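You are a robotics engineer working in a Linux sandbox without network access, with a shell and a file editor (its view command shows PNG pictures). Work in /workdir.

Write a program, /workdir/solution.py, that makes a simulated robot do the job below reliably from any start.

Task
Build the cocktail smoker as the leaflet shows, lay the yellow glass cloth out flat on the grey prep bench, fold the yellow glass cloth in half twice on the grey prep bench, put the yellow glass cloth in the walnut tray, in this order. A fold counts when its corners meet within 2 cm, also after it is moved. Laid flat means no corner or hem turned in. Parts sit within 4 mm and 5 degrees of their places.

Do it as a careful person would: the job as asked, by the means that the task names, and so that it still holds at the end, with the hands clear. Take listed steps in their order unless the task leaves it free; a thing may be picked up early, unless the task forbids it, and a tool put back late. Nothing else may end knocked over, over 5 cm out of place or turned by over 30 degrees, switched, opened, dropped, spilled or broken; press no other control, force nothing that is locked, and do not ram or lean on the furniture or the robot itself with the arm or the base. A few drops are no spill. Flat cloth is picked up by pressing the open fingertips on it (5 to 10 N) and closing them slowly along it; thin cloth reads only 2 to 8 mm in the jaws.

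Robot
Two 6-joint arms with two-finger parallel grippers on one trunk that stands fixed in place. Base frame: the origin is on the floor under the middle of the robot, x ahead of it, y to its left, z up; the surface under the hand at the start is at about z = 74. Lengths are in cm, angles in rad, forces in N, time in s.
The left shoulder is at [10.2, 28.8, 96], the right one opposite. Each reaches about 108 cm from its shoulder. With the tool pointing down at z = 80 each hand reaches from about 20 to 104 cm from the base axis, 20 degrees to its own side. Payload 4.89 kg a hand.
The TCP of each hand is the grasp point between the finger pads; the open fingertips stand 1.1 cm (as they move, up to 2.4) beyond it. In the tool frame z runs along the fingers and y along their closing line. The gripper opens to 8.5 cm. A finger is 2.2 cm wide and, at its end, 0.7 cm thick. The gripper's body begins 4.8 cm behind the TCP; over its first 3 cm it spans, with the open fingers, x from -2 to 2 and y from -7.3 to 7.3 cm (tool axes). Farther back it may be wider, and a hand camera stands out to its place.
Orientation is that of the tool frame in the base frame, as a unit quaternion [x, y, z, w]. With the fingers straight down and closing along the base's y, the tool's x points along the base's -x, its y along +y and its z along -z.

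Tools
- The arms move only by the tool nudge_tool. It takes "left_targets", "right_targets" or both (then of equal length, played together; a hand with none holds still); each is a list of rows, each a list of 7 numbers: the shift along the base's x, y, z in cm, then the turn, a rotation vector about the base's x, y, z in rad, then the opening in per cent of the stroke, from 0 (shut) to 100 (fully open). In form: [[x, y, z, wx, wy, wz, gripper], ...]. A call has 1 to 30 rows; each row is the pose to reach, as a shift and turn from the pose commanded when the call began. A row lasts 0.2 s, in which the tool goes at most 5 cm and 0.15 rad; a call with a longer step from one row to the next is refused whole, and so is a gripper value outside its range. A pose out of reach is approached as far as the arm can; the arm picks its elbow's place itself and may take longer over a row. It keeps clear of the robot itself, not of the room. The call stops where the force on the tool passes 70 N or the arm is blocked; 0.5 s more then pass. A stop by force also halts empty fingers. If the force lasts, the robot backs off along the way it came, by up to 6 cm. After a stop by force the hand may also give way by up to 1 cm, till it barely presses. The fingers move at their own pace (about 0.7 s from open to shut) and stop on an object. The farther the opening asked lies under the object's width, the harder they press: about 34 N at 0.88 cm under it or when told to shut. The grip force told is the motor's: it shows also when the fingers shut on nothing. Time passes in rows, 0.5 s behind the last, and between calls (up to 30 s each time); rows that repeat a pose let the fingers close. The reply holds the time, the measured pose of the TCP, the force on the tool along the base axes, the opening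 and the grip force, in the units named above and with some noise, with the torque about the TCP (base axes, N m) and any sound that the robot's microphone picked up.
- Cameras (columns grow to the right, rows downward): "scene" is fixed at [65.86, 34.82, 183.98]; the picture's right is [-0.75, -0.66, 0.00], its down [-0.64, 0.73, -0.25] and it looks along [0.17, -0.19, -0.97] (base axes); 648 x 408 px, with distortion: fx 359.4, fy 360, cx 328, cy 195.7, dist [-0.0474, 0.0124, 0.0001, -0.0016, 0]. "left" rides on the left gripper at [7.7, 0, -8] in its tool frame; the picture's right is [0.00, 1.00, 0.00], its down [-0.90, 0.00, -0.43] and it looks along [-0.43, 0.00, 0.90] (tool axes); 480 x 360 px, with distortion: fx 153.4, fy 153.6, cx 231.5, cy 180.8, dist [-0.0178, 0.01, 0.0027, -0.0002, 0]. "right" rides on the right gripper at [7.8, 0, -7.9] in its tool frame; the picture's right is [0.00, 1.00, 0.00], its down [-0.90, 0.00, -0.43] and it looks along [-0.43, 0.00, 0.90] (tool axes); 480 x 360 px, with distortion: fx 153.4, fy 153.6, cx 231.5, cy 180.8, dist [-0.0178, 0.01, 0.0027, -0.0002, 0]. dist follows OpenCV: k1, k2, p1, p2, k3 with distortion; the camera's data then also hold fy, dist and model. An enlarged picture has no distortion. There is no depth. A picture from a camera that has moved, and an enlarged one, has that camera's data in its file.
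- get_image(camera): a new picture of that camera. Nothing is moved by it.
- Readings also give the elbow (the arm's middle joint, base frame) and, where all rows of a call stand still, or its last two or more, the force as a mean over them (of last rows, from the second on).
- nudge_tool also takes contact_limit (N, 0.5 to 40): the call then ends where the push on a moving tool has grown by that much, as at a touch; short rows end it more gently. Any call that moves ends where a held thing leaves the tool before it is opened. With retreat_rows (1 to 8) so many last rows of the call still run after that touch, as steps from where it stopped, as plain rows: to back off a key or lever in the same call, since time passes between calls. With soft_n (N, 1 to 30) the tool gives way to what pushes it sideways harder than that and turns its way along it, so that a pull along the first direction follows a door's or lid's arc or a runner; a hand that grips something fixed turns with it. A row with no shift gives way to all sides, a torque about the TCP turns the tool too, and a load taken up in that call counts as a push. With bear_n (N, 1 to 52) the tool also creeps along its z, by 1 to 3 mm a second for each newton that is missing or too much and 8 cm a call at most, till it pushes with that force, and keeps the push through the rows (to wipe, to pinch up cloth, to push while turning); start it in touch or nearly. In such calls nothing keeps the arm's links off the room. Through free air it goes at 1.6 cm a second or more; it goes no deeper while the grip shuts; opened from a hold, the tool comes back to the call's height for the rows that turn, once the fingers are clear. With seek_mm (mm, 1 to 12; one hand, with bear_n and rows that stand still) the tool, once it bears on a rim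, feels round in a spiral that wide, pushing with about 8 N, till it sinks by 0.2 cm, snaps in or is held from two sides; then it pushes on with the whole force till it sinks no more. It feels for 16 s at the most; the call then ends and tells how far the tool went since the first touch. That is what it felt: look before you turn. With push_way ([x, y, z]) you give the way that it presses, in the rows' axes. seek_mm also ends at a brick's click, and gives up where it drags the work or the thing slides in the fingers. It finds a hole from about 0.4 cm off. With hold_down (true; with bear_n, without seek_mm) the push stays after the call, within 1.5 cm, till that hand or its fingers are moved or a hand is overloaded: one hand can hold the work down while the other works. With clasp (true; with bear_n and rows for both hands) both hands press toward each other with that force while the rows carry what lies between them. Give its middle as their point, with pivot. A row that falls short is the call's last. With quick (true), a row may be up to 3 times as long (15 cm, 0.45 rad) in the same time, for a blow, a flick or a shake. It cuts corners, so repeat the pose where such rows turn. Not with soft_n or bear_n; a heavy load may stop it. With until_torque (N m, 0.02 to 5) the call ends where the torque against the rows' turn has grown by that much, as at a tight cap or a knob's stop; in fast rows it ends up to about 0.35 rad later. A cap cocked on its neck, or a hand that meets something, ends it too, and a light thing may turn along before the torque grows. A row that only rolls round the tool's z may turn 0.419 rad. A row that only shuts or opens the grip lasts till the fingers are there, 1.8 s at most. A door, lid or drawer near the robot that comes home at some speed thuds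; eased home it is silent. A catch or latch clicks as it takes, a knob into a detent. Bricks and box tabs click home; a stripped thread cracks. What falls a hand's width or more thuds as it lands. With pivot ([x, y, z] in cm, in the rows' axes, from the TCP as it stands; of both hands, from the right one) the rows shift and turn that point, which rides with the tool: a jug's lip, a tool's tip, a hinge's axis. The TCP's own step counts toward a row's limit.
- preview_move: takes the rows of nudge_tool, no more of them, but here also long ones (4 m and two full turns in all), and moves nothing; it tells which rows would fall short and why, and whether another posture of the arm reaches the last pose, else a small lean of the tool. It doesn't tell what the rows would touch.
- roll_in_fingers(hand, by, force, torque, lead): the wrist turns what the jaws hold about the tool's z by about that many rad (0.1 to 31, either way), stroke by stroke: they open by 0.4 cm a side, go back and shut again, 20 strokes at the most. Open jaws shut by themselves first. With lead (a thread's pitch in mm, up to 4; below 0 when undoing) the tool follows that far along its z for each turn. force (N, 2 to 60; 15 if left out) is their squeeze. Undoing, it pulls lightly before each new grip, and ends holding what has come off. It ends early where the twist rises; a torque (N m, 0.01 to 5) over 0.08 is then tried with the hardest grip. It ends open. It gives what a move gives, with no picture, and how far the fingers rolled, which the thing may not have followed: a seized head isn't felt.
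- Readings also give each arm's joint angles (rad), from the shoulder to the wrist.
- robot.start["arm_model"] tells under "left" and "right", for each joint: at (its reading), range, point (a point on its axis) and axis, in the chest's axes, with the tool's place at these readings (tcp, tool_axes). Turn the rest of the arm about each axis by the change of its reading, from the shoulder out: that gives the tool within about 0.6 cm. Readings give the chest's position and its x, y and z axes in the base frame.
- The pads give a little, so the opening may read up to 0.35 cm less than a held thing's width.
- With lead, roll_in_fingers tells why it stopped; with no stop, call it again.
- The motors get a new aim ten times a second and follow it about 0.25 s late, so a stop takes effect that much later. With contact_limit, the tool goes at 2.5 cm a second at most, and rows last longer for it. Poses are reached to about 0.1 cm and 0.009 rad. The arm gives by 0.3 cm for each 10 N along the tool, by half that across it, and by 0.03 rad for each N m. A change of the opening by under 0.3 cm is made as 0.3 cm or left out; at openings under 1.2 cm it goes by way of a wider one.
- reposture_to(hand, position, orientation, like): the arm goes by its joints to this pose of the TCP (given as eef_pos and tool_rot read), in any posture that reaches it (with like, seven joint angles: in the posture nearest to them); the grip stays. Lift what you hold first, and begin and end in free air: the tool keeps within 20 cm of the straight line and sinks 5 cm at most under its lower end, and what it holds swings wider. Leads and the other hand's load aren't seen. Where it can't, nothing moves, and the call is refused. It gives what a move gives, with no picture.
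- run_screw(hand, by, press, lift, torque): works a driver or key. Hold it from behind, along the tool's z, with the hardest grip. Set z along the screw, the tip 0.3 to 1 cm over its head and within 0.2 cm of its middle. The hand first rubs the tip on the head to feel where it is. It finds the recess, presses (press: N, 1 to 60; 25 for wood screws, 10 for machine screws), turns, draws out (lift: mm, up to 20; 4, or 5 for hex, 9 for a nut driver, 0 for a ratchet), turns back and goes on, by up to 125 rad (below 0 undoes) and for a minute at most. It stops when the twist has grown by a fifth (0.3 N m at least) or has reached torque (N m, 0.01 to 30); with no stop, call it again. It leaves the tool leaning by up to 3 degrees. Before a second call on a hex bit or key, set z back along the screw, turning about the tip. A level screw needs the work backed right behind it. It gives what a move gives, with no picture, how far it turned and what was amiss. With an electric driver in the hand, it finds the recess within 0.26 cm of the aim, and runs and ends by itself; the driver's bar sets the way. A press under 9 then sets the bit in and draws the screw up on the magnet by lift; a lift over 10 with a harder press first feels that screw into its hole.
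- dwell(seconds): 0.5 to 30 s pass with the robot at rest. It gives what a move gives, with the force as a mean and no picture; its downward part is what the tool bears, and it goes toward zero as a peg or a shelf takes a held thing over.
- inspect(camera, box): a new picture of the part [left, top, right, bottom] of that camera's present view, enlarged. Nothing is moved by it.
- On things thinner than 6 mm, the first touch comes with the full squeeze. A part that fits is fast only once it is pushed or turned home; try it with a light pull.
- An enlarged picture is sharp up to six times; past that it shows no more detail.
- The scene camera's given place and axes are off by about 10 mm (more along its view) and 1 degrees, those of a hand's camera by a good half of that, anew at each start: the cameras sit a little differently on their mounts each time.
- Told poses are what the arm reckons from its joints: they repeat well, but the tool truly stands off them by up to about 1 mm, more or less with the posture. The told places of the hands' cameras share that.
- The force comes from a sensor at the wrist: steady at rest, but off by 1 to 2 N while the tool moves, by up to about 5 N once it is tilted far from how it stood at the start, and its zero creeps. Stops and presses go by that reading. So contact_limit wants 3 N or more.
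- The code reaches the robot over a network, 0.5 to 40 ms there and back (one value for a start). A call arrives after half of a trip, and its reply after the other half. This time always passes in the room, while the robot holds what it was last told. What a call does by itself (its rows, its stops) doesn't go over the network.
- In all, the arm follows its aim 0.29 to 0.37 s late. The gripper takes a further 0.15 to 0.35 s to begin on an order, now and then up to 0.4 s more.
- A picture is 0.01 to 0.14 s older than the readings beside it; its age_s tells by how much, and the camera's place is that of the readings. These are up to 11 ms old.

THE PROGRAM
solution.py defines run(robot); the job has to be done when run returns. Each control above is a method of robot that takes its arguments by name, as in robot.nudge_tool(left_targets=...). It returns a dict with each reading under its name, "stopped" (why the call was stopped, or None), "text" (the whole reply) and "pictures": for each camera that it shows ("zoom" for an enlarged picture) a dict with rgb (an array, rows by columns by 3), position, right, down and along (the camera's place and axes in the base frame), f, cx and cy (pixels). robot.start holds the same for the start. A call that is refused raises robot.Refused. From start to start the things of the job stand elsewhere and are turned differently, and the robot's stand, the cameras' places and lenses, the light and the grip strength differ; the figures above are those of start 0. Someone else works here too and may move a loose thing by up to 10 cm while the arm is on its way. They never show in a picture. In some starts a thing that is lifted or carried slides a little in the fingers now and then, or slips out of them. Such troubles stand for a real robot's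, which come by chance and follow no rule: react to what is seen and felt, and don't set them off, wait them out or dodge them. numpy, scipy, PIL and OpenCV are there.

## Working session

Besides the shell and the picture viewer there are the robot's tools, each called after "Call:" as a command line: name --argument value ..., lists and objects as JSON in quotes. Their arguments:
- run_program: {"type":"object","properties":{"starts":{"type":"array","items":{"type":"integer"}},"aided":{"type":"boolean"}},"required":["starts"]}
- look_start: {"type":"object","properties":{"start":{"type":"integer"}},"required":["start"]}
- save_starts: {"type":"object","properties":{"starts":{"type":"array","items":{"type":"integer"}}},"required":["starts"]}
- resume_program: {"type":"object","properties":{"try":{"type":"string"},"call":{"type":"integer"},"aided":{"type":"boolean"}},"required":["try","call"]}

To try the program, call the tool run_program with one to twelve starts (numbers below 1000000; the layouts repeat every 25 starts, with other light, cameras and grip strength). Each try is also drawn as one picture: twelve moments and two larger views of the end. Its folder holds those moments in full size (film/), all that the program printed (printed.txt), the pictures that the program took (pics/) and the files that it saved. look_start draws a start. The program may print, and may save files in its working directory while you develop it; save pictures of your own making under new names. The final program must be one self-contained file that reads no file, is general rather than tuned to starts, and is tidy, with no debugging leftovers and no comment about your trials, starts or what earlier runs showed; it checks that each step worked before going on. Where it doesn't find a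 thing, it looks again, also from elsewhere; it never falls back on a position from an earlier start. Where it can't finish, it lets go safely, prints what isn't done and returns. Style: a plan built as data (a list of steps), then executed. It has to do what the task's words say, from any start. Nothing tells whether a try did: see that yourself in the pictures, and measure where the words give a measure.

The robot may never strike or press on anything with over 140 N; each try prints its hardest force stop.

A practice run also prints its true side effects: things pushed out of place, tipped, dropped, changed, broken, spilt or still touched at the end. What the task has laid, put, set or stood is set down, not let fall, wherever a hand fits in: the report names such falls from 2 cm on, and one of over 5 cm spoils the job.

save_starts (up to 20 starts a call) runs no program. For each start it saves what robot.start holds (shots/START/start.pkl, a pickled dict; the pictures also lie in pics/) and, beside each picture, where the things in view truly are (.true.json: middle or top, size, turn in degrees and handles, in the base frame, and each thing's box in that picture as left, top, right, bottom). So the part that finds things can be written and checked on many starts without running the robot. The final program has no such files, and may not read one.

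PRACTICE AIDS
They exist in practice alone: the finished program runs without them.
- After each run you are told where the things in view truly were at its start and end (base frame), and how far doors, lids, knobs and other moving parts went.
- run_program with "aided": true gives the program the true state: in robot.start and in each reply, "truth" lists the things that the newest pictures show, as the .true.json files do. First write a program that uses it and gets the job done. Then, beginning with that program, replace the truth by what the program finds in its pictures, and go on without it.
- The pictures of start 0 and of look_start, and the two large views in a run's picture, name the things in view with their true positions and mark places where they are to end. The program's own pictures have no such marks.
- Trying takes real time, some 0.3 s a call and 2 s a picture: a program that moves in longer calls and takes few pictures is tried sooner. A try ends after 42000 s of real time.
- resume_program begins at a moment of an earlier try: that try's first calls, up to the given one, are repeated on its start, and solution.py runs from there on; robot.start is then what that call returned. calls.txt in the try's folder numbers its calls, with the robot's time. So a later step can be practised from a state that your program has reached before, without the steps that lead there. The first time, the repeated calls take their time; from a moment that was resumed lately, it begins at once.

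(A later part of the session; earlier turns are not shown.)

```bash
cd /workdir && wc -l src/*.py && cat src/g_cloth.py
```

```text
   75 src/a_base.py
   80 src/b_picture.py
  226 src/c_parts.py
  181 src/d_arms.py
  260 src/e_smoker.py
  156 src/f_view.py
  445 src/g_cloth.py
   61 src/h_plan.py
 1484 total

# ---------------------------------------------------------------- handling the cloth

TIP = finger_length(0.5)
SIDE = {LEFT: 1, RIGHT: -1}
PARKED = {LEFT: Aim(vec(62, 42, 104)), RIGHT: Aim(vec(58, -36, 104))}
HEAP_PINCH, FLAT_PINCH, PINCH_INSET = 3.8, 4.4, 1.1
FACE_OPENING, FACE_PITCH, FACE_INSET = 5.5, 1.1, 2.2
HEM_OVERHANG, CORNER_OVERHANG, EDGE_GAP, FLOP = 2.7, 3.7, 0.5, 0.5
PACKET = CLOTH / 2
# Ways of a held corner, from the middle of the cloth's place; on the high one the cloth hangs free first
LOW_TRAIL = ((-7, -19, 31), (0, -30, 16))
HIGH_TRAIL = ((-3, -2, 40), (-3, 8, 50), (-3, 4, 40), (-3, -6, 22), (-3, -25, 13))
# How far behind its end, and how high, the held hem goes while the flat cloth is laid down
LAYING_WAY = ((30, 33.3), (28.8, 24.5), (23.8, 20.3), (15, 13.3), (6.3, 5.8), (0, 0.8))
# How far beyond the bench's edge, how high and how rolled the hands go while they draw the cloth over that edge
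DRAWING_WAY = ((3, 41, 0.2), (-6, 41, 0), (-6, 6, 0), (4, 3, -0.3), (24, 1.7, -0.45))


class Rumpled(Trouble):
    """The cloth has slipped from a hand or lost its shape."""

    def __init__(self):
        super().__init__("the cloth slipped or lost its shape")


def touching(hand, tip, yaw, lean=(0.0, 0.0, 0.0), level_jaws=False):
    """The aim that has the shut fingertips at tip."""
    aim = Aim(tip, yaw, lean)
    return within_reach(hand, aim.moved(-TIP * aim.axes[:, 2]), TIP, 1.2, level_jaws)


def pitched(hand, tip, toward, pitch):
    """The aim for a grip on the cloth's faces, with the fingers pitched toward a bearing."""
    return touching(hand, tip, toward - SIDE[hand] * np.pi / 2, -pitch * heading(toward + np.pi / 2))


def reaches(hand, tip, yaw=0.0, level_jaws=False):
    try:
        return norm(touching(hand, tip, yaw, level_jaws=level_jaws).lean) <= 0.7
    except Trouble:
        return False


@dataclass(frozen=True)
class Bar:
    """The line between the fingertips of both hands, with its bearing from the right hand to the left. The left and
    the right hand are each twisted against that bearing, splayed with the wrist outward and rolled with it ahead."""
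    middle: np.ndarray
    bearing: float
    length: float
    twist: np.ndarray
    splay: np.ndarray
    roll: np.ndarray

    @property
    def ahead(self):
        return heading(self.bearing + np.pi / 2)

    def tip(self, hand):
        return self.middle + SIDE[hand] * self.length / 2 * heading(self.bearing)

    def aims(self):
        aims = {}
        for hand, twist, splay, roll in zip(HANDS, self.twist, self.splay, self.roll):
            upright = Aim(self.tip(hand), self.bearing + twist)
            axes = turn(-roll * heading(self.bearing)) @ turn(SIDE[hand] * splay * self.ahead) @ upright.axes
            aim = Aim.of(upright.tcp, axes, upright.yaw)
            aims[hand] = touching(hand, aim.tcp, aim.yaw, aim.lean)
        return aims

    def moved(self, shift):
        return replace(self, middle=self.middle + shift)

    def at(self, middle, roll):
        return replace(self, middle=middle, roll=np.full(2, roll))

    def drawn_in(self):
        """The bar, brought as much nearer to the robot as the hands need."""
        for shift in np.arange(0, 20, 0.5):
            bar = self.moved(vec(-shift, 0, 0))
            if all(reaches(hand, bar.tip(hand)) for hand in HANDS):
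                break
        return bar

    def toward(self, other, steps):
        """The bars on the way to another."""
        return [replace(other, **{key: (1 - share) * getattr(self, key) + share * getattr(other, key)
                                  for key in ("middle", "bearing", "length", "splay", "roll")})
                for share in np.arange(1, steps + 1) / steps]


@dataclass(frozen=True)
class Fold:
    """A fold across a piece so long and wide. Before it, fingertips that far ahead of the piece's middle
    spin the piece by an angle and draw it to the bench's edge. The hands that take it there are splayed so."""
    size: np.ndarray
    lead: float
    spin: float
    splay: np.ndarray


FIRST_FOLD = Fold(CLOTH, 14, 0, vec(-0.1, 0.1))
SECOND_FOLD = Fold(vec(CLOTH[1], CLOTH[0] / 2), 0, -np.pi / 2, vec(0.1, 0.15))


class Cloth:
    """Lays the cloth flat, folds it and puts it away."""

    def __init__(self, arms, smoker):
        self.arms, self.smoker = arms, smoker
        self.edge = self.room = self.stack = self.place = self.lane = self.view = None

    # Seeing

    def park(self, hand):
        self.arms.grip[hand] = STROKE
        self.arms.travel(hand, PARKED[hand])

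    def view_from(self, hand, x, y, z=BENCH + 0.2):
        """The map of a level that the hand's camera gives from high above a place."""
        self.arms.grip[hand] = STROKE
        self.arms.travel(hand, within_reach(hand, Aim(vec(x, y, BENCH + 30))))
        return TopView(self.arms.zoom(hand, (70, 0, 400, 250)).mounted(self.arms.mount[hand]), z)

    def look(self, x=78):
        """The cloth's outline, seen from above where it was last and else from elsewhere."""
        self.park(RIGHT)
        last = self.view.outline.box.middle[1] if self.view else 8
        for place in ((x, np.clip(last, 2, 30)), (78, -5), (78, 25), (78, 45)):
            view = self.view_from(LEFT, *place)
            if view.outline:
                self.view = view
                return view.outline
        raise Trouble("the cloth wasn't found")

    def choose_place(self):
        """Finds where there is room for the flat cloth, between the tray and the smoker."""
        y, stack = self.look().box.middle[1], self.smoker.poses[RING].foot
        self.edge, low, high = TopView(self.arms.overview(LEFT)).free_strip(y)
        self.stack, self.room = stack, vec(low, min(high, stack[1] - SLATE_RADIUS) if stack[1] > y else high)
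        self.place = Box(vec(self.edge + CLOTH[0] / 2 + 2.5, self.free_y(10, CLOTH[1] / 2 + 3.5), BENCH), 0, CLOTH)
        self.lane = self.free_y(min(5, stack[1] - 31), CLOTH[1] / 2 + 2)

    def free_y(self, wish, margin):
        """The y nearest to a wish that keeps a margin to the things on both sides, as far as there is room."""
        spare = max(0, np.ptp(self.room) / 2 - margin)
        return np.clip(wish, self.room.mean() - spare, self.room.mean() + spare)

    def find_tray(self):
        for place in ((76, -28), (82, -10), (78, -48)):
            tray = self.view_from(RIGHT, *place, TRAY_SEEN_AT).tray(self.edge)
            if tray:
                return tray
        raise Trouble("the tray wasn't found")

    # Gripping and dragging

    def come_down(self, hand, aim, opening):
        """Brings the fingertips just above an aim on the bench; where they meet something higher, they rise again."""
        self.arms.grip[hand] = opening
        above = within_reach(hand, aim.moved(4.5 * UP), TIP, spare=0.3)
        self.arms.travel(hand, above)
        if self.arms.feel(hand, aim, 0.5, 6) > 1.2:
            self.arms.move(hand, above)
            raise Rumpled

    def holds(self, hand):
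        return self.arms.grip[hand] == 0 and 0.1 < self.arms.opening[hand] < 1.6

    def carry(self, way, pace=2.0, **options):
        """Moves the hands, which hold the cloth, through bars or {hand: aim}."""
        way = [goal.aims() if isinstance(goal, Bar) else goal for goal in way]
        stopped = self.arms.follow(way, pace=pace, **options)
        if (stopped and "contact_limit" not in options) or not all(self.holds(hand) for hand in way[0]):
            raise Rumpled

    def let_go(self, shifts, opening):
        """Opens the jaws, draws each hand off the cloth by its shift and raises it."""
        arms = self.arms
        arms.play({hand: [(arms.aim[hand], opening)] * 4 for hand in shifts})
        arms.follow([{hand: within_reach(hand, arms.aim[hand].moved(shift + height * UP), TIP, 0.3)
                      for hand, shift in shifts.items()} for height in (1.5, 8)], pace=1.5)
        for hand in sorted(shifts, reverse=True):
            arms.move(hand, within_reach(hand, arms.aim[hand].raised_to(CLEAR_HEIGHT), TIP, 0.3))

    def put_down(self):
        """Clears the empty hands away and trails what is still held out on the bench."""
        arms = self.arms
        holder = next((hand for hand in HANDS if self.holds(hand)), None)
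        for hand in HANDS:
            if hand != holder:
                if arms.grip[hand] < STROKE - 0.5:
                    self.let_go({hand: -3 * arms.aim[hand].axes[:, 2]}, max(3, arms.opening[hand]))
                self.park(hand)
        if holder:
            way = [touching(holder, self.place.middle + shift, 0) for shift in ((2, 0, 41), (6, 0, 25), (-12, 0, 1))]
            arms.move(holder, within_reach(holder, arms.aim[holder].raised_to(BENCH + 30), TIP, 0.3), *way, pace=3)
            self.let_go({holder: np.zeros(3)}, 3)
            self.park(holder)

    def drag(self, hand, aim, opening, way, force):
        """Sets the fingertips on the cloth at an aim and drags it through a way of (shift, spin)."""
        arms = self.arms
        self.park(LEFT if hand == RIGHT else RIGHT)
        self.come_down(hand, aim.moved(1.5 * UP), opening)
        arms.feel(hand, aim.moved(-UP), 0.5, 3)
        first = arms.aim[hand]
        aims = [first] * 2
        for shift, spin in way:
            last, goal = aims[-1], replace(first.moved(shift), yaw=first.yaw + spin)
            count = 1 + int(max(norm(goal.tcp - last.tcp) / 0.8, abs(goal.yaw - last.yaw) / 0.1))
            aims += [last.toward(goal, (i + 1) / count) for i in range(count)]
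        arms.press({hand: aims}, force, [opening] * len(aims))
        arms.move(hand, within_reach(hand, arms.aim[hand].moved(6 * UP), TIP, 0.3))

    def shove(self, box, middle, spin, lead):
        """Moves the whole piece by two open fingertips; it is spun where it has room on all sides."""
        way = [(middle - box.middle, spin)]
        if abs(spin) > 0.3:
            radius = norm(box.size) / 2 + 1
            pivot = vec(self.edge + radius, self.free_y(box.middle[1], radius), BENCH) - box.middle
            way = [(pivot, 0), (pivot, spin)] + way
        point = box.middle - lead * box.axes[0]
        way = [(shift + (turn(angle * UP) - np.eye(3)) @ (point - box.middle), angle) for shift, angle in way]
        yaw = wrap(box.bearing + (0 if lead else np.pi / 2) + spin / 2, np.pi) - spin / 2
        self.drag(LEFT, Aim(at_height(point, BENCH + finger_length(STROKE)), yaw), STROKE, way, 4)

    def inspect_piece(self, size, slack):
        """The box of the cloth, which has to be a rectangle of this size."""
        box = self.look(self.edge + 10).box
        if np.abs(box.size - size).max() > slack:
            raise Rumpled
        return box

    def juts(self):
        return self.view.outline.rim[:, 0].min() < self.edge - 1.2

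    def draw_in(self):
        """Draws what juts over the edge, where it droops out of sight, onto the bench; gives the whole outline."""
        for _ in range(4):
            if not self.juts():
                break
            box = self.view.outline.box
            self.shove(box, box.middle + vec(5, 0, 0), 0, 0)
            self.look()
        return self.view.outline

    def bring_to_edge(self, size, turned, overhang, y, spin, lead=0):
        """Shoves the piece, which has to be spun by about that angle, till it lies so turned and juts over the edge.
        Gives the box that it would fill if it didn't droop."""
        for _ in range(4):
            box = self.draw_in().box
            spin += wrap(turned - box.bearing - spin, np.pi)
            self.shove(box, vec(self.edge - overhang + Box(0, turned, box.size).corners[:, 0].max(), y, BENCH), spin, lead)
            seen, spin = self.inspect_piece(size, size[0] / 6), 0
            if self.juts() and abs(seen.bearing - turned) < 0.07 and abs(seen.middle[1] - y) < 2.5:
                return Box(seen.middle + (seen.size[0] - box.size[0]) / 2 * seen.axes[0], seen.bearing, box.size)
        raise Rumpled

    def take_by_faces(self, aims, overhang):
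        """Takes what juts over the bench's edge: the lower finger rises under it, then stays while the jaws shut.
        Where a hand gets nothing, both withdraw. Tells whether the cloth is held."""
        arms = self.arms

        def opened(opening, back=0.0, height=0.0):
            return {hand: aim.moved(opening / 2 * aim.axes[:, 1] * np.sign(aim.axes[2, 1]) + vec(-back, 0, height)
                                    + (TIP - finger_length(opening)) * aim.axes[:, 2]) for hand, aim in aims.items()}

        outside = [opened(FACE_OPENING, overhang + 1.5, height) for height in (7, -2.3)]
        for hand, aim in outside[0].items():
            arms.grip[hand] = FACE_OPENING
            arms.travel(hand, replace(aim.moved(14 * UP), lean=0.3 * aim.lean))
        arms.follow(outside, pace=3)
        if arms.follow([opened(FACE_OPENING, 0, -2.3), opened(FACE_OPENING)], pace=0.5, contact_limit=8):
            self.edge -= 0.3
        else:
            openings = [*np.arange(FACE_OPENING, 1.1, -0.6), 0, 0, 0, 0]
            arms.play({hand: [(opened(opening)[hand], opening) for opening in openings] for hand in aims})
            if all(self.holds(hand) for hand in aims):
                return True
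            arms.jaws(2, *aims)
        arms.follow([{hand: arms.aim[hand].moved(vec(-overhang - 1.5, 0, height)) for hand in aims} for height in (0, 10)])
        return False

    # Laying flat

    def take_corner(self, hand, corners, opening):
        """Pinches the first corner within reach, along the hem that leads from it to the other hand.
        Tells whether it is held."""
        arms = self.arms
        for corner in corners:
            hem, yaw = corner.inward - SIDE[hand] * np.pi / 4, wrap(corner.inward + SIDE[hand] * np.pi / 4)
            tip = at_height(corner.point + (opening / 2 + 0.2) * heading(hem) + PINCH_INSET * heading(yaw), BENCH)
            yaw = yaw if abs(yaw) < 2.3 else wrap(yaw, np.pi)
            if reaches(hand, tip, yaw, level_jaws=True):
                break
        else:
            return False
        shy = 0.5 * (norm(level(self.stack - tip)) < 19) * np.sign(heading(yaw) @ (tip - self.stack))
        aim = touching(hand, tip, yaw, shy * heading(yaw + np.pi / 2), level_jaws=True)
        self.come_down(hand, aim.moved((0.2 + 1.1 * np.sin(norm(aim.lean))) * UP), opening)
        openings = [opening, *np.arange(opening, 1.25, -1.1), 1.2, 0]
        arms.press({hand: [arms.aim[hand]] * len(openings)}, 7, openings)
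        arms.move(hand, aim.moved(3 * UP), pace=2, rest=2)
        return self.holds(hand)

    def take_two_corners(self):
        """Takes one corner, trails the cloth from it and takes with the other hand a corner whose hem leads there."""
        arms, middle = self.arms, self.place.middle

        def doubt(corner):
            line = arms.aim[RIGHT].tcp - corner.point
            astray = abs(abs(wrap(corner.inward - bearing(line))) - np.pi / 4)
            return corner.flaw + 4 * max(0, astray - 0.35) + 0.2 * max(0, 27 - norm(line))

        self.park(LEFT)
        if not self.take_corner(RIGHT, self.view.corners, HEAP_PINCH):
            raise Rumpled
        for trail, yaw, most_doubt in ((LOW_TRAIL, 0, 1.7), (HIGH_TRAIL, 0, 2.2), (HIGH_TRAIL, -1.5, np.inf)):
            self.park(LEFT)
            way = [touching(RIGHT, middle + shift, yaw, vec(0.3, 0, 0)) for shift in trail]
            self.carry([{RIGHT: aim} for aim in (arms.aim[RIGHT].moved(5 * UP), *way)], pace=3)
            view = self.view_from(LEFT, middle[0] - 4, middle[1] + 2)
            least_y = max(way[-1].tcp[1] + 15, self.room[0] + 1)
            corners = [corner for corner in view.corners if corner.point[1] > least_y and doubt(corner) < most_doubt]
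            if self.take_corner(LEFT, sorted(corners, key=doubt), FLAT_PINCH):
                return
        raise Rumpled

    def spread(self):
        """Takes two corners, stretches the hem between them and lays the cloth down from it."""
        arms = self.arms
        self.take_two_corners()
        bar = Bar(vec(self.edge + 15, self.place.middle[1] - 6, BENCH + 30), np.pi / 2, 17,
                  np.full(2, -np.pi / 2), vec(0.3, 0.3), vec(0, 0))
        self.carry([bar], pace=3)
        self.carry([replace(bar, length=CLOTH[0] - 4)], pace=0.32, contact_limit=3.5)
        bar = replace(bar, length=norm(arms.aim[LEFT].point(TIP * UP) - arms.aim[RIGHT].point(TIP * UP)) - 1)
        end = Bar(self.place.middle + vec(0, CLOTH[1] / 2 - 1.5, 0), 0, bar.length + 0.5, bar.twist, vec(0, 0), vec(0, -0.55))
        way = [end.moved(vec(0, -behind, height)).drawn_in() for behind, height in LAYING_WAY]
        self.carry([bar, *bar.toward(replace(way[0], length=bar.length), 10)], pace=2.5)
        self.carry(way[1:], pace=1.5)
        # Opening while they bear down and part, the jaws draw their pleats out
        openings = vec(0, 0, 1.2, 2.3, 3.4, 4.5, 5.4)
        arms.press({hand: [arms.aim[hand].moved(vec(0.37 * SIDE[hand] * opening, 0, 0)) for opening in openings]
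                    for hand in HANDS}, 4, openings)
        self.let_go({hand: -3 * arms.aim[hand].axes[:, 2] for hand in HANDS}, openings[-1])

    def draw_over_edge(self, bar):
        """Hangs the cloth, held by a short hem, before the bench and draws it up over the edge, which strokes it flat."""
        y = self.lane
        way = [bar.at(vec(self.edge + ahead, y, BENCH + height), roll) for ahead, height, roll in DRAWING_WAY]
        self.carry([bar.at(vec(self.edge + 5, y, BENCH + 20), 0.5), *way], pace=3)
        self.let_go({hand: vec(1, 0, 0) for hand in HANDS}, 2.5)
        aim = Aim(vec(self.edge + 20, y, BENCH + finger_length(STROKE)))
        self.drag(LEFT, aim, STROKE, [(vec(15, 0, 0), 0)], 4)

    def turn_over(self):
        self.draw_over_edge(self.take_near_end(FIRST_FOLD)[1])
        return self.look()

    def lay_flat(self):
        """Spreads the cloth and turns it over twice, till it is a whole rectangle."""
        for _ in range(10):
            try:
                self.look()
                if self.draw_in().area < 0.8 * CLOTH.prod():
                    self.spread()
                    continue
                self.turn_over()
                outline = self.turn_over()
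                if outline.misfit < 1 and outline.area > 0.97 * CLOTH.prod():
                    return
            except Rumpled:
                self.put_down()
        raise Trouble("the cloth doesn't lie flat")

    # Folding

    def take_near_end(self, fold):
        """Brings the piece's near end over the edge and takes it at both sides; gives its box and the hands' bar."""
        for spin in (fold.spin, 0, 0):
            box = self.bring_to_edge(fold.size, 0, HEM_OVERHANG, self.lane, spin, fold.lead)
            bar = Bar(vec(self.edge - EDGE_GAP, box.corners[1:3, 1].mean(), BENCH + 0.1), np.pi / 2,
                      box.size[1] - 2 * FACE_INSET, vec(-np.pi, 0), fold.splay, np.full(2, FACE_PITCH))
            if self.take_by_faces(bar.aims(), HEM_OVERHANG):
                self.carry([bar.at(bar.middle + 2.5 * UP, 1.0)])
                return box, bar
            self.look(self.edge + 10)
        raise Rumpled

    def fold(self, fold):
        """Lifts the near end, which draws the far one within reach, and turns it over onto that."""
        box, bar = self.take_near_end(fold)
        half = fold.size[0] / 2
        depth = bar.middle[0] - box.corners[1:3, 0].mean()
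        radius = half - depth
        crease = vec(self.edge + 23.4 - half, bar.middle[1], BENCH)
        self.carry([bar.at(crease + radius * vec(ahead, 0, 0.95), roll) for ahead, roll in ((-0.48, 0.45), (-0.33, 0))], 1.8)
        view = TopView(self.arms.close_up(LEFT, crease + vec(half, 0, 0), 20))
        far = [view.corner_near(crease + vec(half, side * fold.size[1] / 2, 0), vec(1, side, 0)) for side in (1, -1)]
        if far[0] is None or far[1] is None:
            raise Rumpled
        across = unit(far[0] - far[1])
        onward = np.cross(across, UP)
        end = at_height(far[0] - box.size[1] / 2 * across - (depth + FLOP) * onward, BENCH)
        bar = replace(bar, bearing=bearing(across) + box.bearing)
        self.carry([bar.at(end + radius * (0.56 * UP - 0.5 * onward), -0.3), bar.at(end + 1.7 * UP, -0.45)], pace=1.5)
        self.let_go({hand: onward for hand in HANDS}, 2.5)
        self.inspect_piece(vec(fold.size[1], half), 1.8)

    # Putting away

    def take_open_corner(self):
        """Turns the packet's four loose corners over the edge and takes them; gives the tips' place."""
        slant = bearing(PACKET)
        for spin in (-np.pi / 2 - slant, 0, 0):
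            box = self.bring_to_edge(PACKET, -slant, CORNER_OVERHANG, self.free_y(0, 14), spin)
            tip = vec(self.edge - EDGE_GAP, min(box.corners, key=lambda corner: corner[0])[1], BENCH + 0.1)
            self.park(LEFT)
            if self.take_by_faces({RIGHT: pitched(RIGHT, tip, 0, FACE_PITCH)}, CORNER_OVERHANG):
                return tip
            self.look(self.edge + 10)
        raise Rumpled

    def put_away(self):
        """Lifts the packet by its loose corners and trails it along its diagonal into the tray."""
        arms, hang = self.arms, norm(PACKET) - CORNER_OVERHANG
        tray = self.find_tray()
        tip = self.take_open_corner()
        self.carry([{RIGHT: pitched(RIGHT, tip + vec(ahead, 0, height), 0, pitch)}
                    for ahead, height, pitch in ((0, 3, 1), (5, 12, 0.5), (12, hang + 7, 0))])
        self.carry([{RIGHT: pitched(RIGHT, tray.middle + vec(6, -6, hang + 7), 0, 0)}], pace=2.5)
        tray = TopView(arms.plain(RIGHT), TRAY_SEEN_AT).tray(self.edge) or tray
        toward = tray.bearing + bearing(PACKET)
        end = tray.middle + (norm(PACKET) / 2 - hang) * heading(toward) + 0.6 * UP
        way = [{RIGHT: pitched(RIGHT, end + behind * heading(toward) + height * UP, toward, pitch)}
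               for behind, height, pitch in ((hang + 7, hang + 6, 0), (hang + 7, hang + 2.5, 0), (hang - 2, hang - 2, 0),
                                             (hang / 2 - 1, hang / 2 - 0.5, 0.3), (0, 1.5, 0.55))]
        self.carry(way, pace=1.5)
        self.let_go({RIGHT: -heading(toward)}, 2.5)
        outline = self.view_from(RIGHT, *tray.middle[:2], BENCH + 1).outline
        if not outline or tray.excess(outline.rim).max() > 0 or np.abs(outline.box.size - PACKET - 0.5).max() > 2:
            raise Rumpled
```

```bash
cd /workdir && cat src/f_view.py src/h_plan.py
```

```text
# ---------------------------------------------------------------- seeing the cloth and the tray

CLOTH = vec(39.5, 27.3)
TRAY, TRAY_SEEN_AT = vec(31.0, 25.0), BENCH + 2
QUADRANTS = np.array([(1, 1), (-1, 1), (-1, -1), (1, -1)])


@dataclass(frozen=True)
class Box:
    """A rectangle on the bench; its long side, size[0], runs along its bearing."""
    middle: np.ndarray
    bearing: float
    size: np.ndarray

    @property
    def axes(self):
        return np.array([heading(self.bearing), heading(self.bearing + np.pi / 2)])

    @property
    def corners(self):
        return self.middle + QUADRANTS * self.size / 2 @ self.axes

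    def excess(self, points):
        """How far points lie outside the rectangle; below zero inside it."""
        return (np.abs((points - self.middle) @ self.axes.T) - self.size / 2).max(-1)


@dataclass(frozen=True)
class Corner:
    """A corner of an outline, the bearing into the cloth there, and how unlike a hemmed corner it is."""
    point: np.ndarray
    inward: float
    flaw: float


@dataclass(frozen=True)
class Outline:
    """The cloth's outline from above, as evenly spaced points in anticlockwise order."""
    rim: np.ndarray
    SPACING = 0.1

    @staticmethod
    def through(points):
        points = ndimage.gaussian_filter1d(points, 1.0, axis=0, mode="wrap")
        points = np.vstack([points, points[:1]])
        run = np.concatenate([[0], np.cumsum(norm(np.diff(points, axis=0)))])
        steps = np.arange(0, run[-1], Outline.SPACING)
        outline = Outline(np.column_stack([np.interp(steps, run, values) for values in points.T]))
        return outline if outline.area > 0 else Outline(outline.rim[::-1])

    @cached_property
    def area(self):
        return np.cross(self.rim, np.roll(self.rim, -1, 0))[:, 2].sum() / 2

    @cached_property
    def box(self):
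        """The rectangle along which most of the outline runs."""
        steps = np.roll(self.rim, -10, 0) - np.roll(self.rim, 10, 0)
        outward = bearing(steps.T) - np.pi / 2
        angle = np.angle(np.exp(4j * outward).sum()) / 4
        sides = np.round((outward - angle) / (np.pi / 2)) % 4
        normals = [heading(angle + side * np.pi / 2) for side in range(4)]
        reach = vec(*(np.median(self.rim[sides == side] @ normal) for side, normal in enumerate(normals)))
        size = reach[:2] + reach[2:]
        return Box(reach @ normals / 2 + BENCH * UP, wrap(angle + np.pi / 2 * size.argmax(), np.pi), np.sort(size)[::-1])

    @cached_property
    def misfit(self):
        """How far the outline strays from its box at the most, or stays away from a corner of it."""
        return max(np.abs(self.box.excess(self.rim)).max(), norm(self.box.corners[:, None] - self.rim).min(1).max())

    def bends(self):
        """For each sharp bend: where its straightened sides meet, their directions, and how crooked they are."""
        count = len(self.rim)
        back, on = (np.roll(self.rim, steps, 0) - self.rim for steps in (25, -25))
        angles = np.arctan2(np.cross(on, back)[:, 2], (on * back).sum(1)) % (2 * np.pi)
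        for i in np.flatnonzero((angles == ndimage.minimum_filter1d(angles, 30, mode="wrap")) & (angles < 2.3)):
            runs = [self.rim[(i + sign * np.arange(5, 33)) % count] for sign in (-1, 1)]
            middles = [run.mean(0) for run in runs]
            sides = [unit(np.linspace(-1, 1, len(run)) @ run) for run in runs]
            crooked = max(np.cross(run, side)[:, 2].std() for run, side in zip(runs, sides))
            sine = np.cross(*sides)[2]
            if sine < -0.5:
                yield middles[0] + sides[0] * np.cross(middles[1] - middles[0], sides[1])[2] / sine, sides, crooked


class TopView:
    """A picture redrawn as a map of one level over the bench."""
    CELL = 0.15
    X, Y = np.arange(48, 112, CELL), np.arange(-70, 70, CELL)

    def __init__(self, picture, z=BENCH + 0.2):
        self.grid = np.dstack([*np.meshgrid(self.X, self.Y, indexing="ij"), np.full((len(self.X), len(self.Y)), z)])
        self.seen = picture.shows(self.grid)
        self.light, self.red, self.yellow = np.moveaxis(sample(picture.shades, picture.pixels(self.grid)), 2, 0)
        self.dye = self.yellow - 1.3 * self.red
        self.dye -= np.percentile(self.dye[self.seen], 45)
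        self.cloth = (self.dye > 0.2) & self.seen

    def values(self, shade, points):
        return sample(shade, (points[..., [1, 0]] - vec(self.Y[0], self.X[0])) / self.CELL)

    @cached_property
    def corners(self):
        """The outline's bends, those first that look most like a hemmed corner which lies flat and free."""
        corners, steps = [], np.arange(0.5, 3.6, self.CELL)
        for point, sides, crooked in self.outline.bends() if self.outline else ():
            patch = point + steps[:, None, None] * sides[0] + steps[:, None] * sides[1]
            faded = np.median(self.dye[self.cloth]) - self.values(self.dye, patch).min()
            flaws = (abs(angle_between(*sides) - np.pi / 2) / 0.45, crooked / 0.06,
                     self.values(self.light, patch).std() / 0.03, faded / 0.25)
            corners.append(Corner(point, bearing(sum(sides)), sum(flaws)))
        return sorted(corners, key=lambda corner: corner.flaw)

    @cached_property
    def outline(self):
        """The outline of the largest yellow patch, if there is one of some size."""
        contours = cv2.findContours(self.cloth.astype(np.uint8), cv2.RETR_EXTERNAL, cv2.CHAIN_APPROX_NONE)[0]
        columns, rows = max(contours, key=cv2.contourArea, default=np.zeros((1, 1, 2), int))[:, 0].T
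        outline = Outline.through(at_height(self.grid[0, 0], BENCH) + self.CELL * np.column_stack([rows, columns, 0 * rows]))
        return outline if len(rows) > 200 and outline.area > 60 else None

    def corner_near(self, guess, outward):
        """The outline's point that juts out farthest in a direction, if there is such a one near a guess."""
        rim = self.outline.rim[norm(self.outline.rim - guess) < 5] if self.outline else []
        point = max(rim, key=lambda point: point @ outward, default=None)
        return point if len(rim) and norm(point - guess) < 4.5 else None

    def free_strip(self, y):
        """The bench's near edge, and the span of y round that one in which nothing but the cloth lies."""
        red, yellow = (shade - np.median(shade[self.seen & ~self.cloth]) for shade in (self.red, self.yellow))
        wooden = (red > 0.07) & (yellow < 2.5 * red) & self.seen
        taken = ndimage.binary_opening(wooden & ~ndimage.binary_dilation(self.cloth, iterations=12), iterations=2)
        band = np.abs(self.Y - y) < 12
        floor = taken[:, band].sum(1) > 0.5 * self.seen[:, band].sum(1)
        edge = self.X[floor & (self.X < 70)].max(initial=55)
        blocked = self.Y[taken[(self.X > edge + 3) & (self.X < edge + CLOTH[0] + 3)].sum(0) > 6]
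        return edge, blocked[blocked < y].max(initial=y - 25), blocked[blocked > y].min(initial=y + 25)

    def tray(self, edge):
        """The tray's box, if a walnut patch of its size shows beyond the bench's near edge; the cloth may hide some."""
        step = 2
        walnut = (self.red > 0.15) & (self.red < 0.75) & (self.yellow > 0.25 * self.red) & (self.yellow < self.red + 0.1)
        walnut = np.where(ndimage.binary_dilation(self.cloth, iterations=3), 0.7, walnut & self.seen)
        walnut = (walnut * (self.X > edge + 0.5)[:, None])[::step, ::step].astype(np.float32)
        offsets = np.dstack([*np.mgrid[-80:81, -80:81], np.zeros((161, 161))]) * step * self.CELL
        fits = []
        for angle in np.radians(np.arange(-90, 90, 3)):
            outside = Box(0, angle, TRAY).excess(offsets)
            on, off = outside < 0, (outside > 0) & (outside < 2)
            response = cv2.filter2D(walnut, -1, on / on.sum() - off / off.sum(), borderType=cv2.BORDER_CONSTANT)
            fits.append((response.max(), angle, self.grid[::step, ::step].reshape(-1, 3)[response.argmax()]))
        likeness, angle, middle = max(fits, key=lambda entry: entry[0])
        return Box(at_height(middle, BENCH), angle, TRAY) if likeness > 0.55 else None


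# ---------------------------------------------------------------- the plan

@dataclass(frozen=True)
class Step:
    """A step of the job. Where the cloth gets rumpled in it, the job goes on from the step named by back_to."""
    name: str
    action: Callable
    arguments: tuple = ()
    back_to: str = ""


def make_plan(smoker, cloth):
    flat = "lay the cloth out flat"
    return [
        Step("take the right hand out of the way", cloth.park, (RIGHT,)),
        Step("find the smoker's parts", smoker.survey),
        Step("stand the glass in the slate's ring", smoker.add, (Fitting(GLASS, RING, 0, 5.72, 5.0, 1.2),)),
        Step("set the oak top on the glass", smoker.add, (Fitting(TOP, GLASS, 6.7, 4.2, 3.2, 0.95),)),
        Step("put the burner cup in the oak top", smoker.add, (Fitting(CUP, TOP, 2.6, 3.15, 2.15, 0.85),)),
        Step("put the lid on the burner cup", smoker.add, (Fitting(LID, CUP, 1.6, 4.47, 1.2, 0.8),)),
        Step("find room for the cloth", cloth.choose_place),
        Step(flat, cloth.lay_flat),
        Step("fold the cloth in half", cloth.fold, (FIRST_FOLD,), back_to=flat),
        Step("fold the cloth in half again", cloth.fold, (SECOND_FOLD,), back_to=flat),
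        Step("put the cloth in the tray", cloth.put_away, back_to=flat),
    ]


def run(robot):
    arms = Arms(robot)
    smoker = Smoker(arms)
    cloth = Cloth(arms, smoker)
    plan = make_plan(smoker, cloth)
    names = [step.name for step in plan]
    done, fresh_starts = 0, 3
    while done < len(plan):
        step = plan[done]
        try:
            step.action(*step.arguments)
            done += 1
        except (Trouble, robot.Refused) as trouble:
            print(f"Couldn't {step.name}: {trouble}.")
            if not (free_hands(robot, smoker, cloth) and isinstance(trouble, Rumpled) and step.back_to and fresh_starts):
                print("Not done:", "; ".join(names[done:]))
                return
            done, fresh_starts = names.index(step.back_to), fresh_starts - 1
    free_hands(robot, smoker, cloth)
    print("The job is done.")


def free_hands(robot, smoker, cloth):
    """Sets down what is held and takes both hands clear; tells whether that worked."""
    try:
        smoker.put_back()
        cloth.put_down()
        return True
    except (Trouble, robot.Refused) as trouble:
        print(f"Couldn't clear the hands: {trouble}.")
        return False
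```

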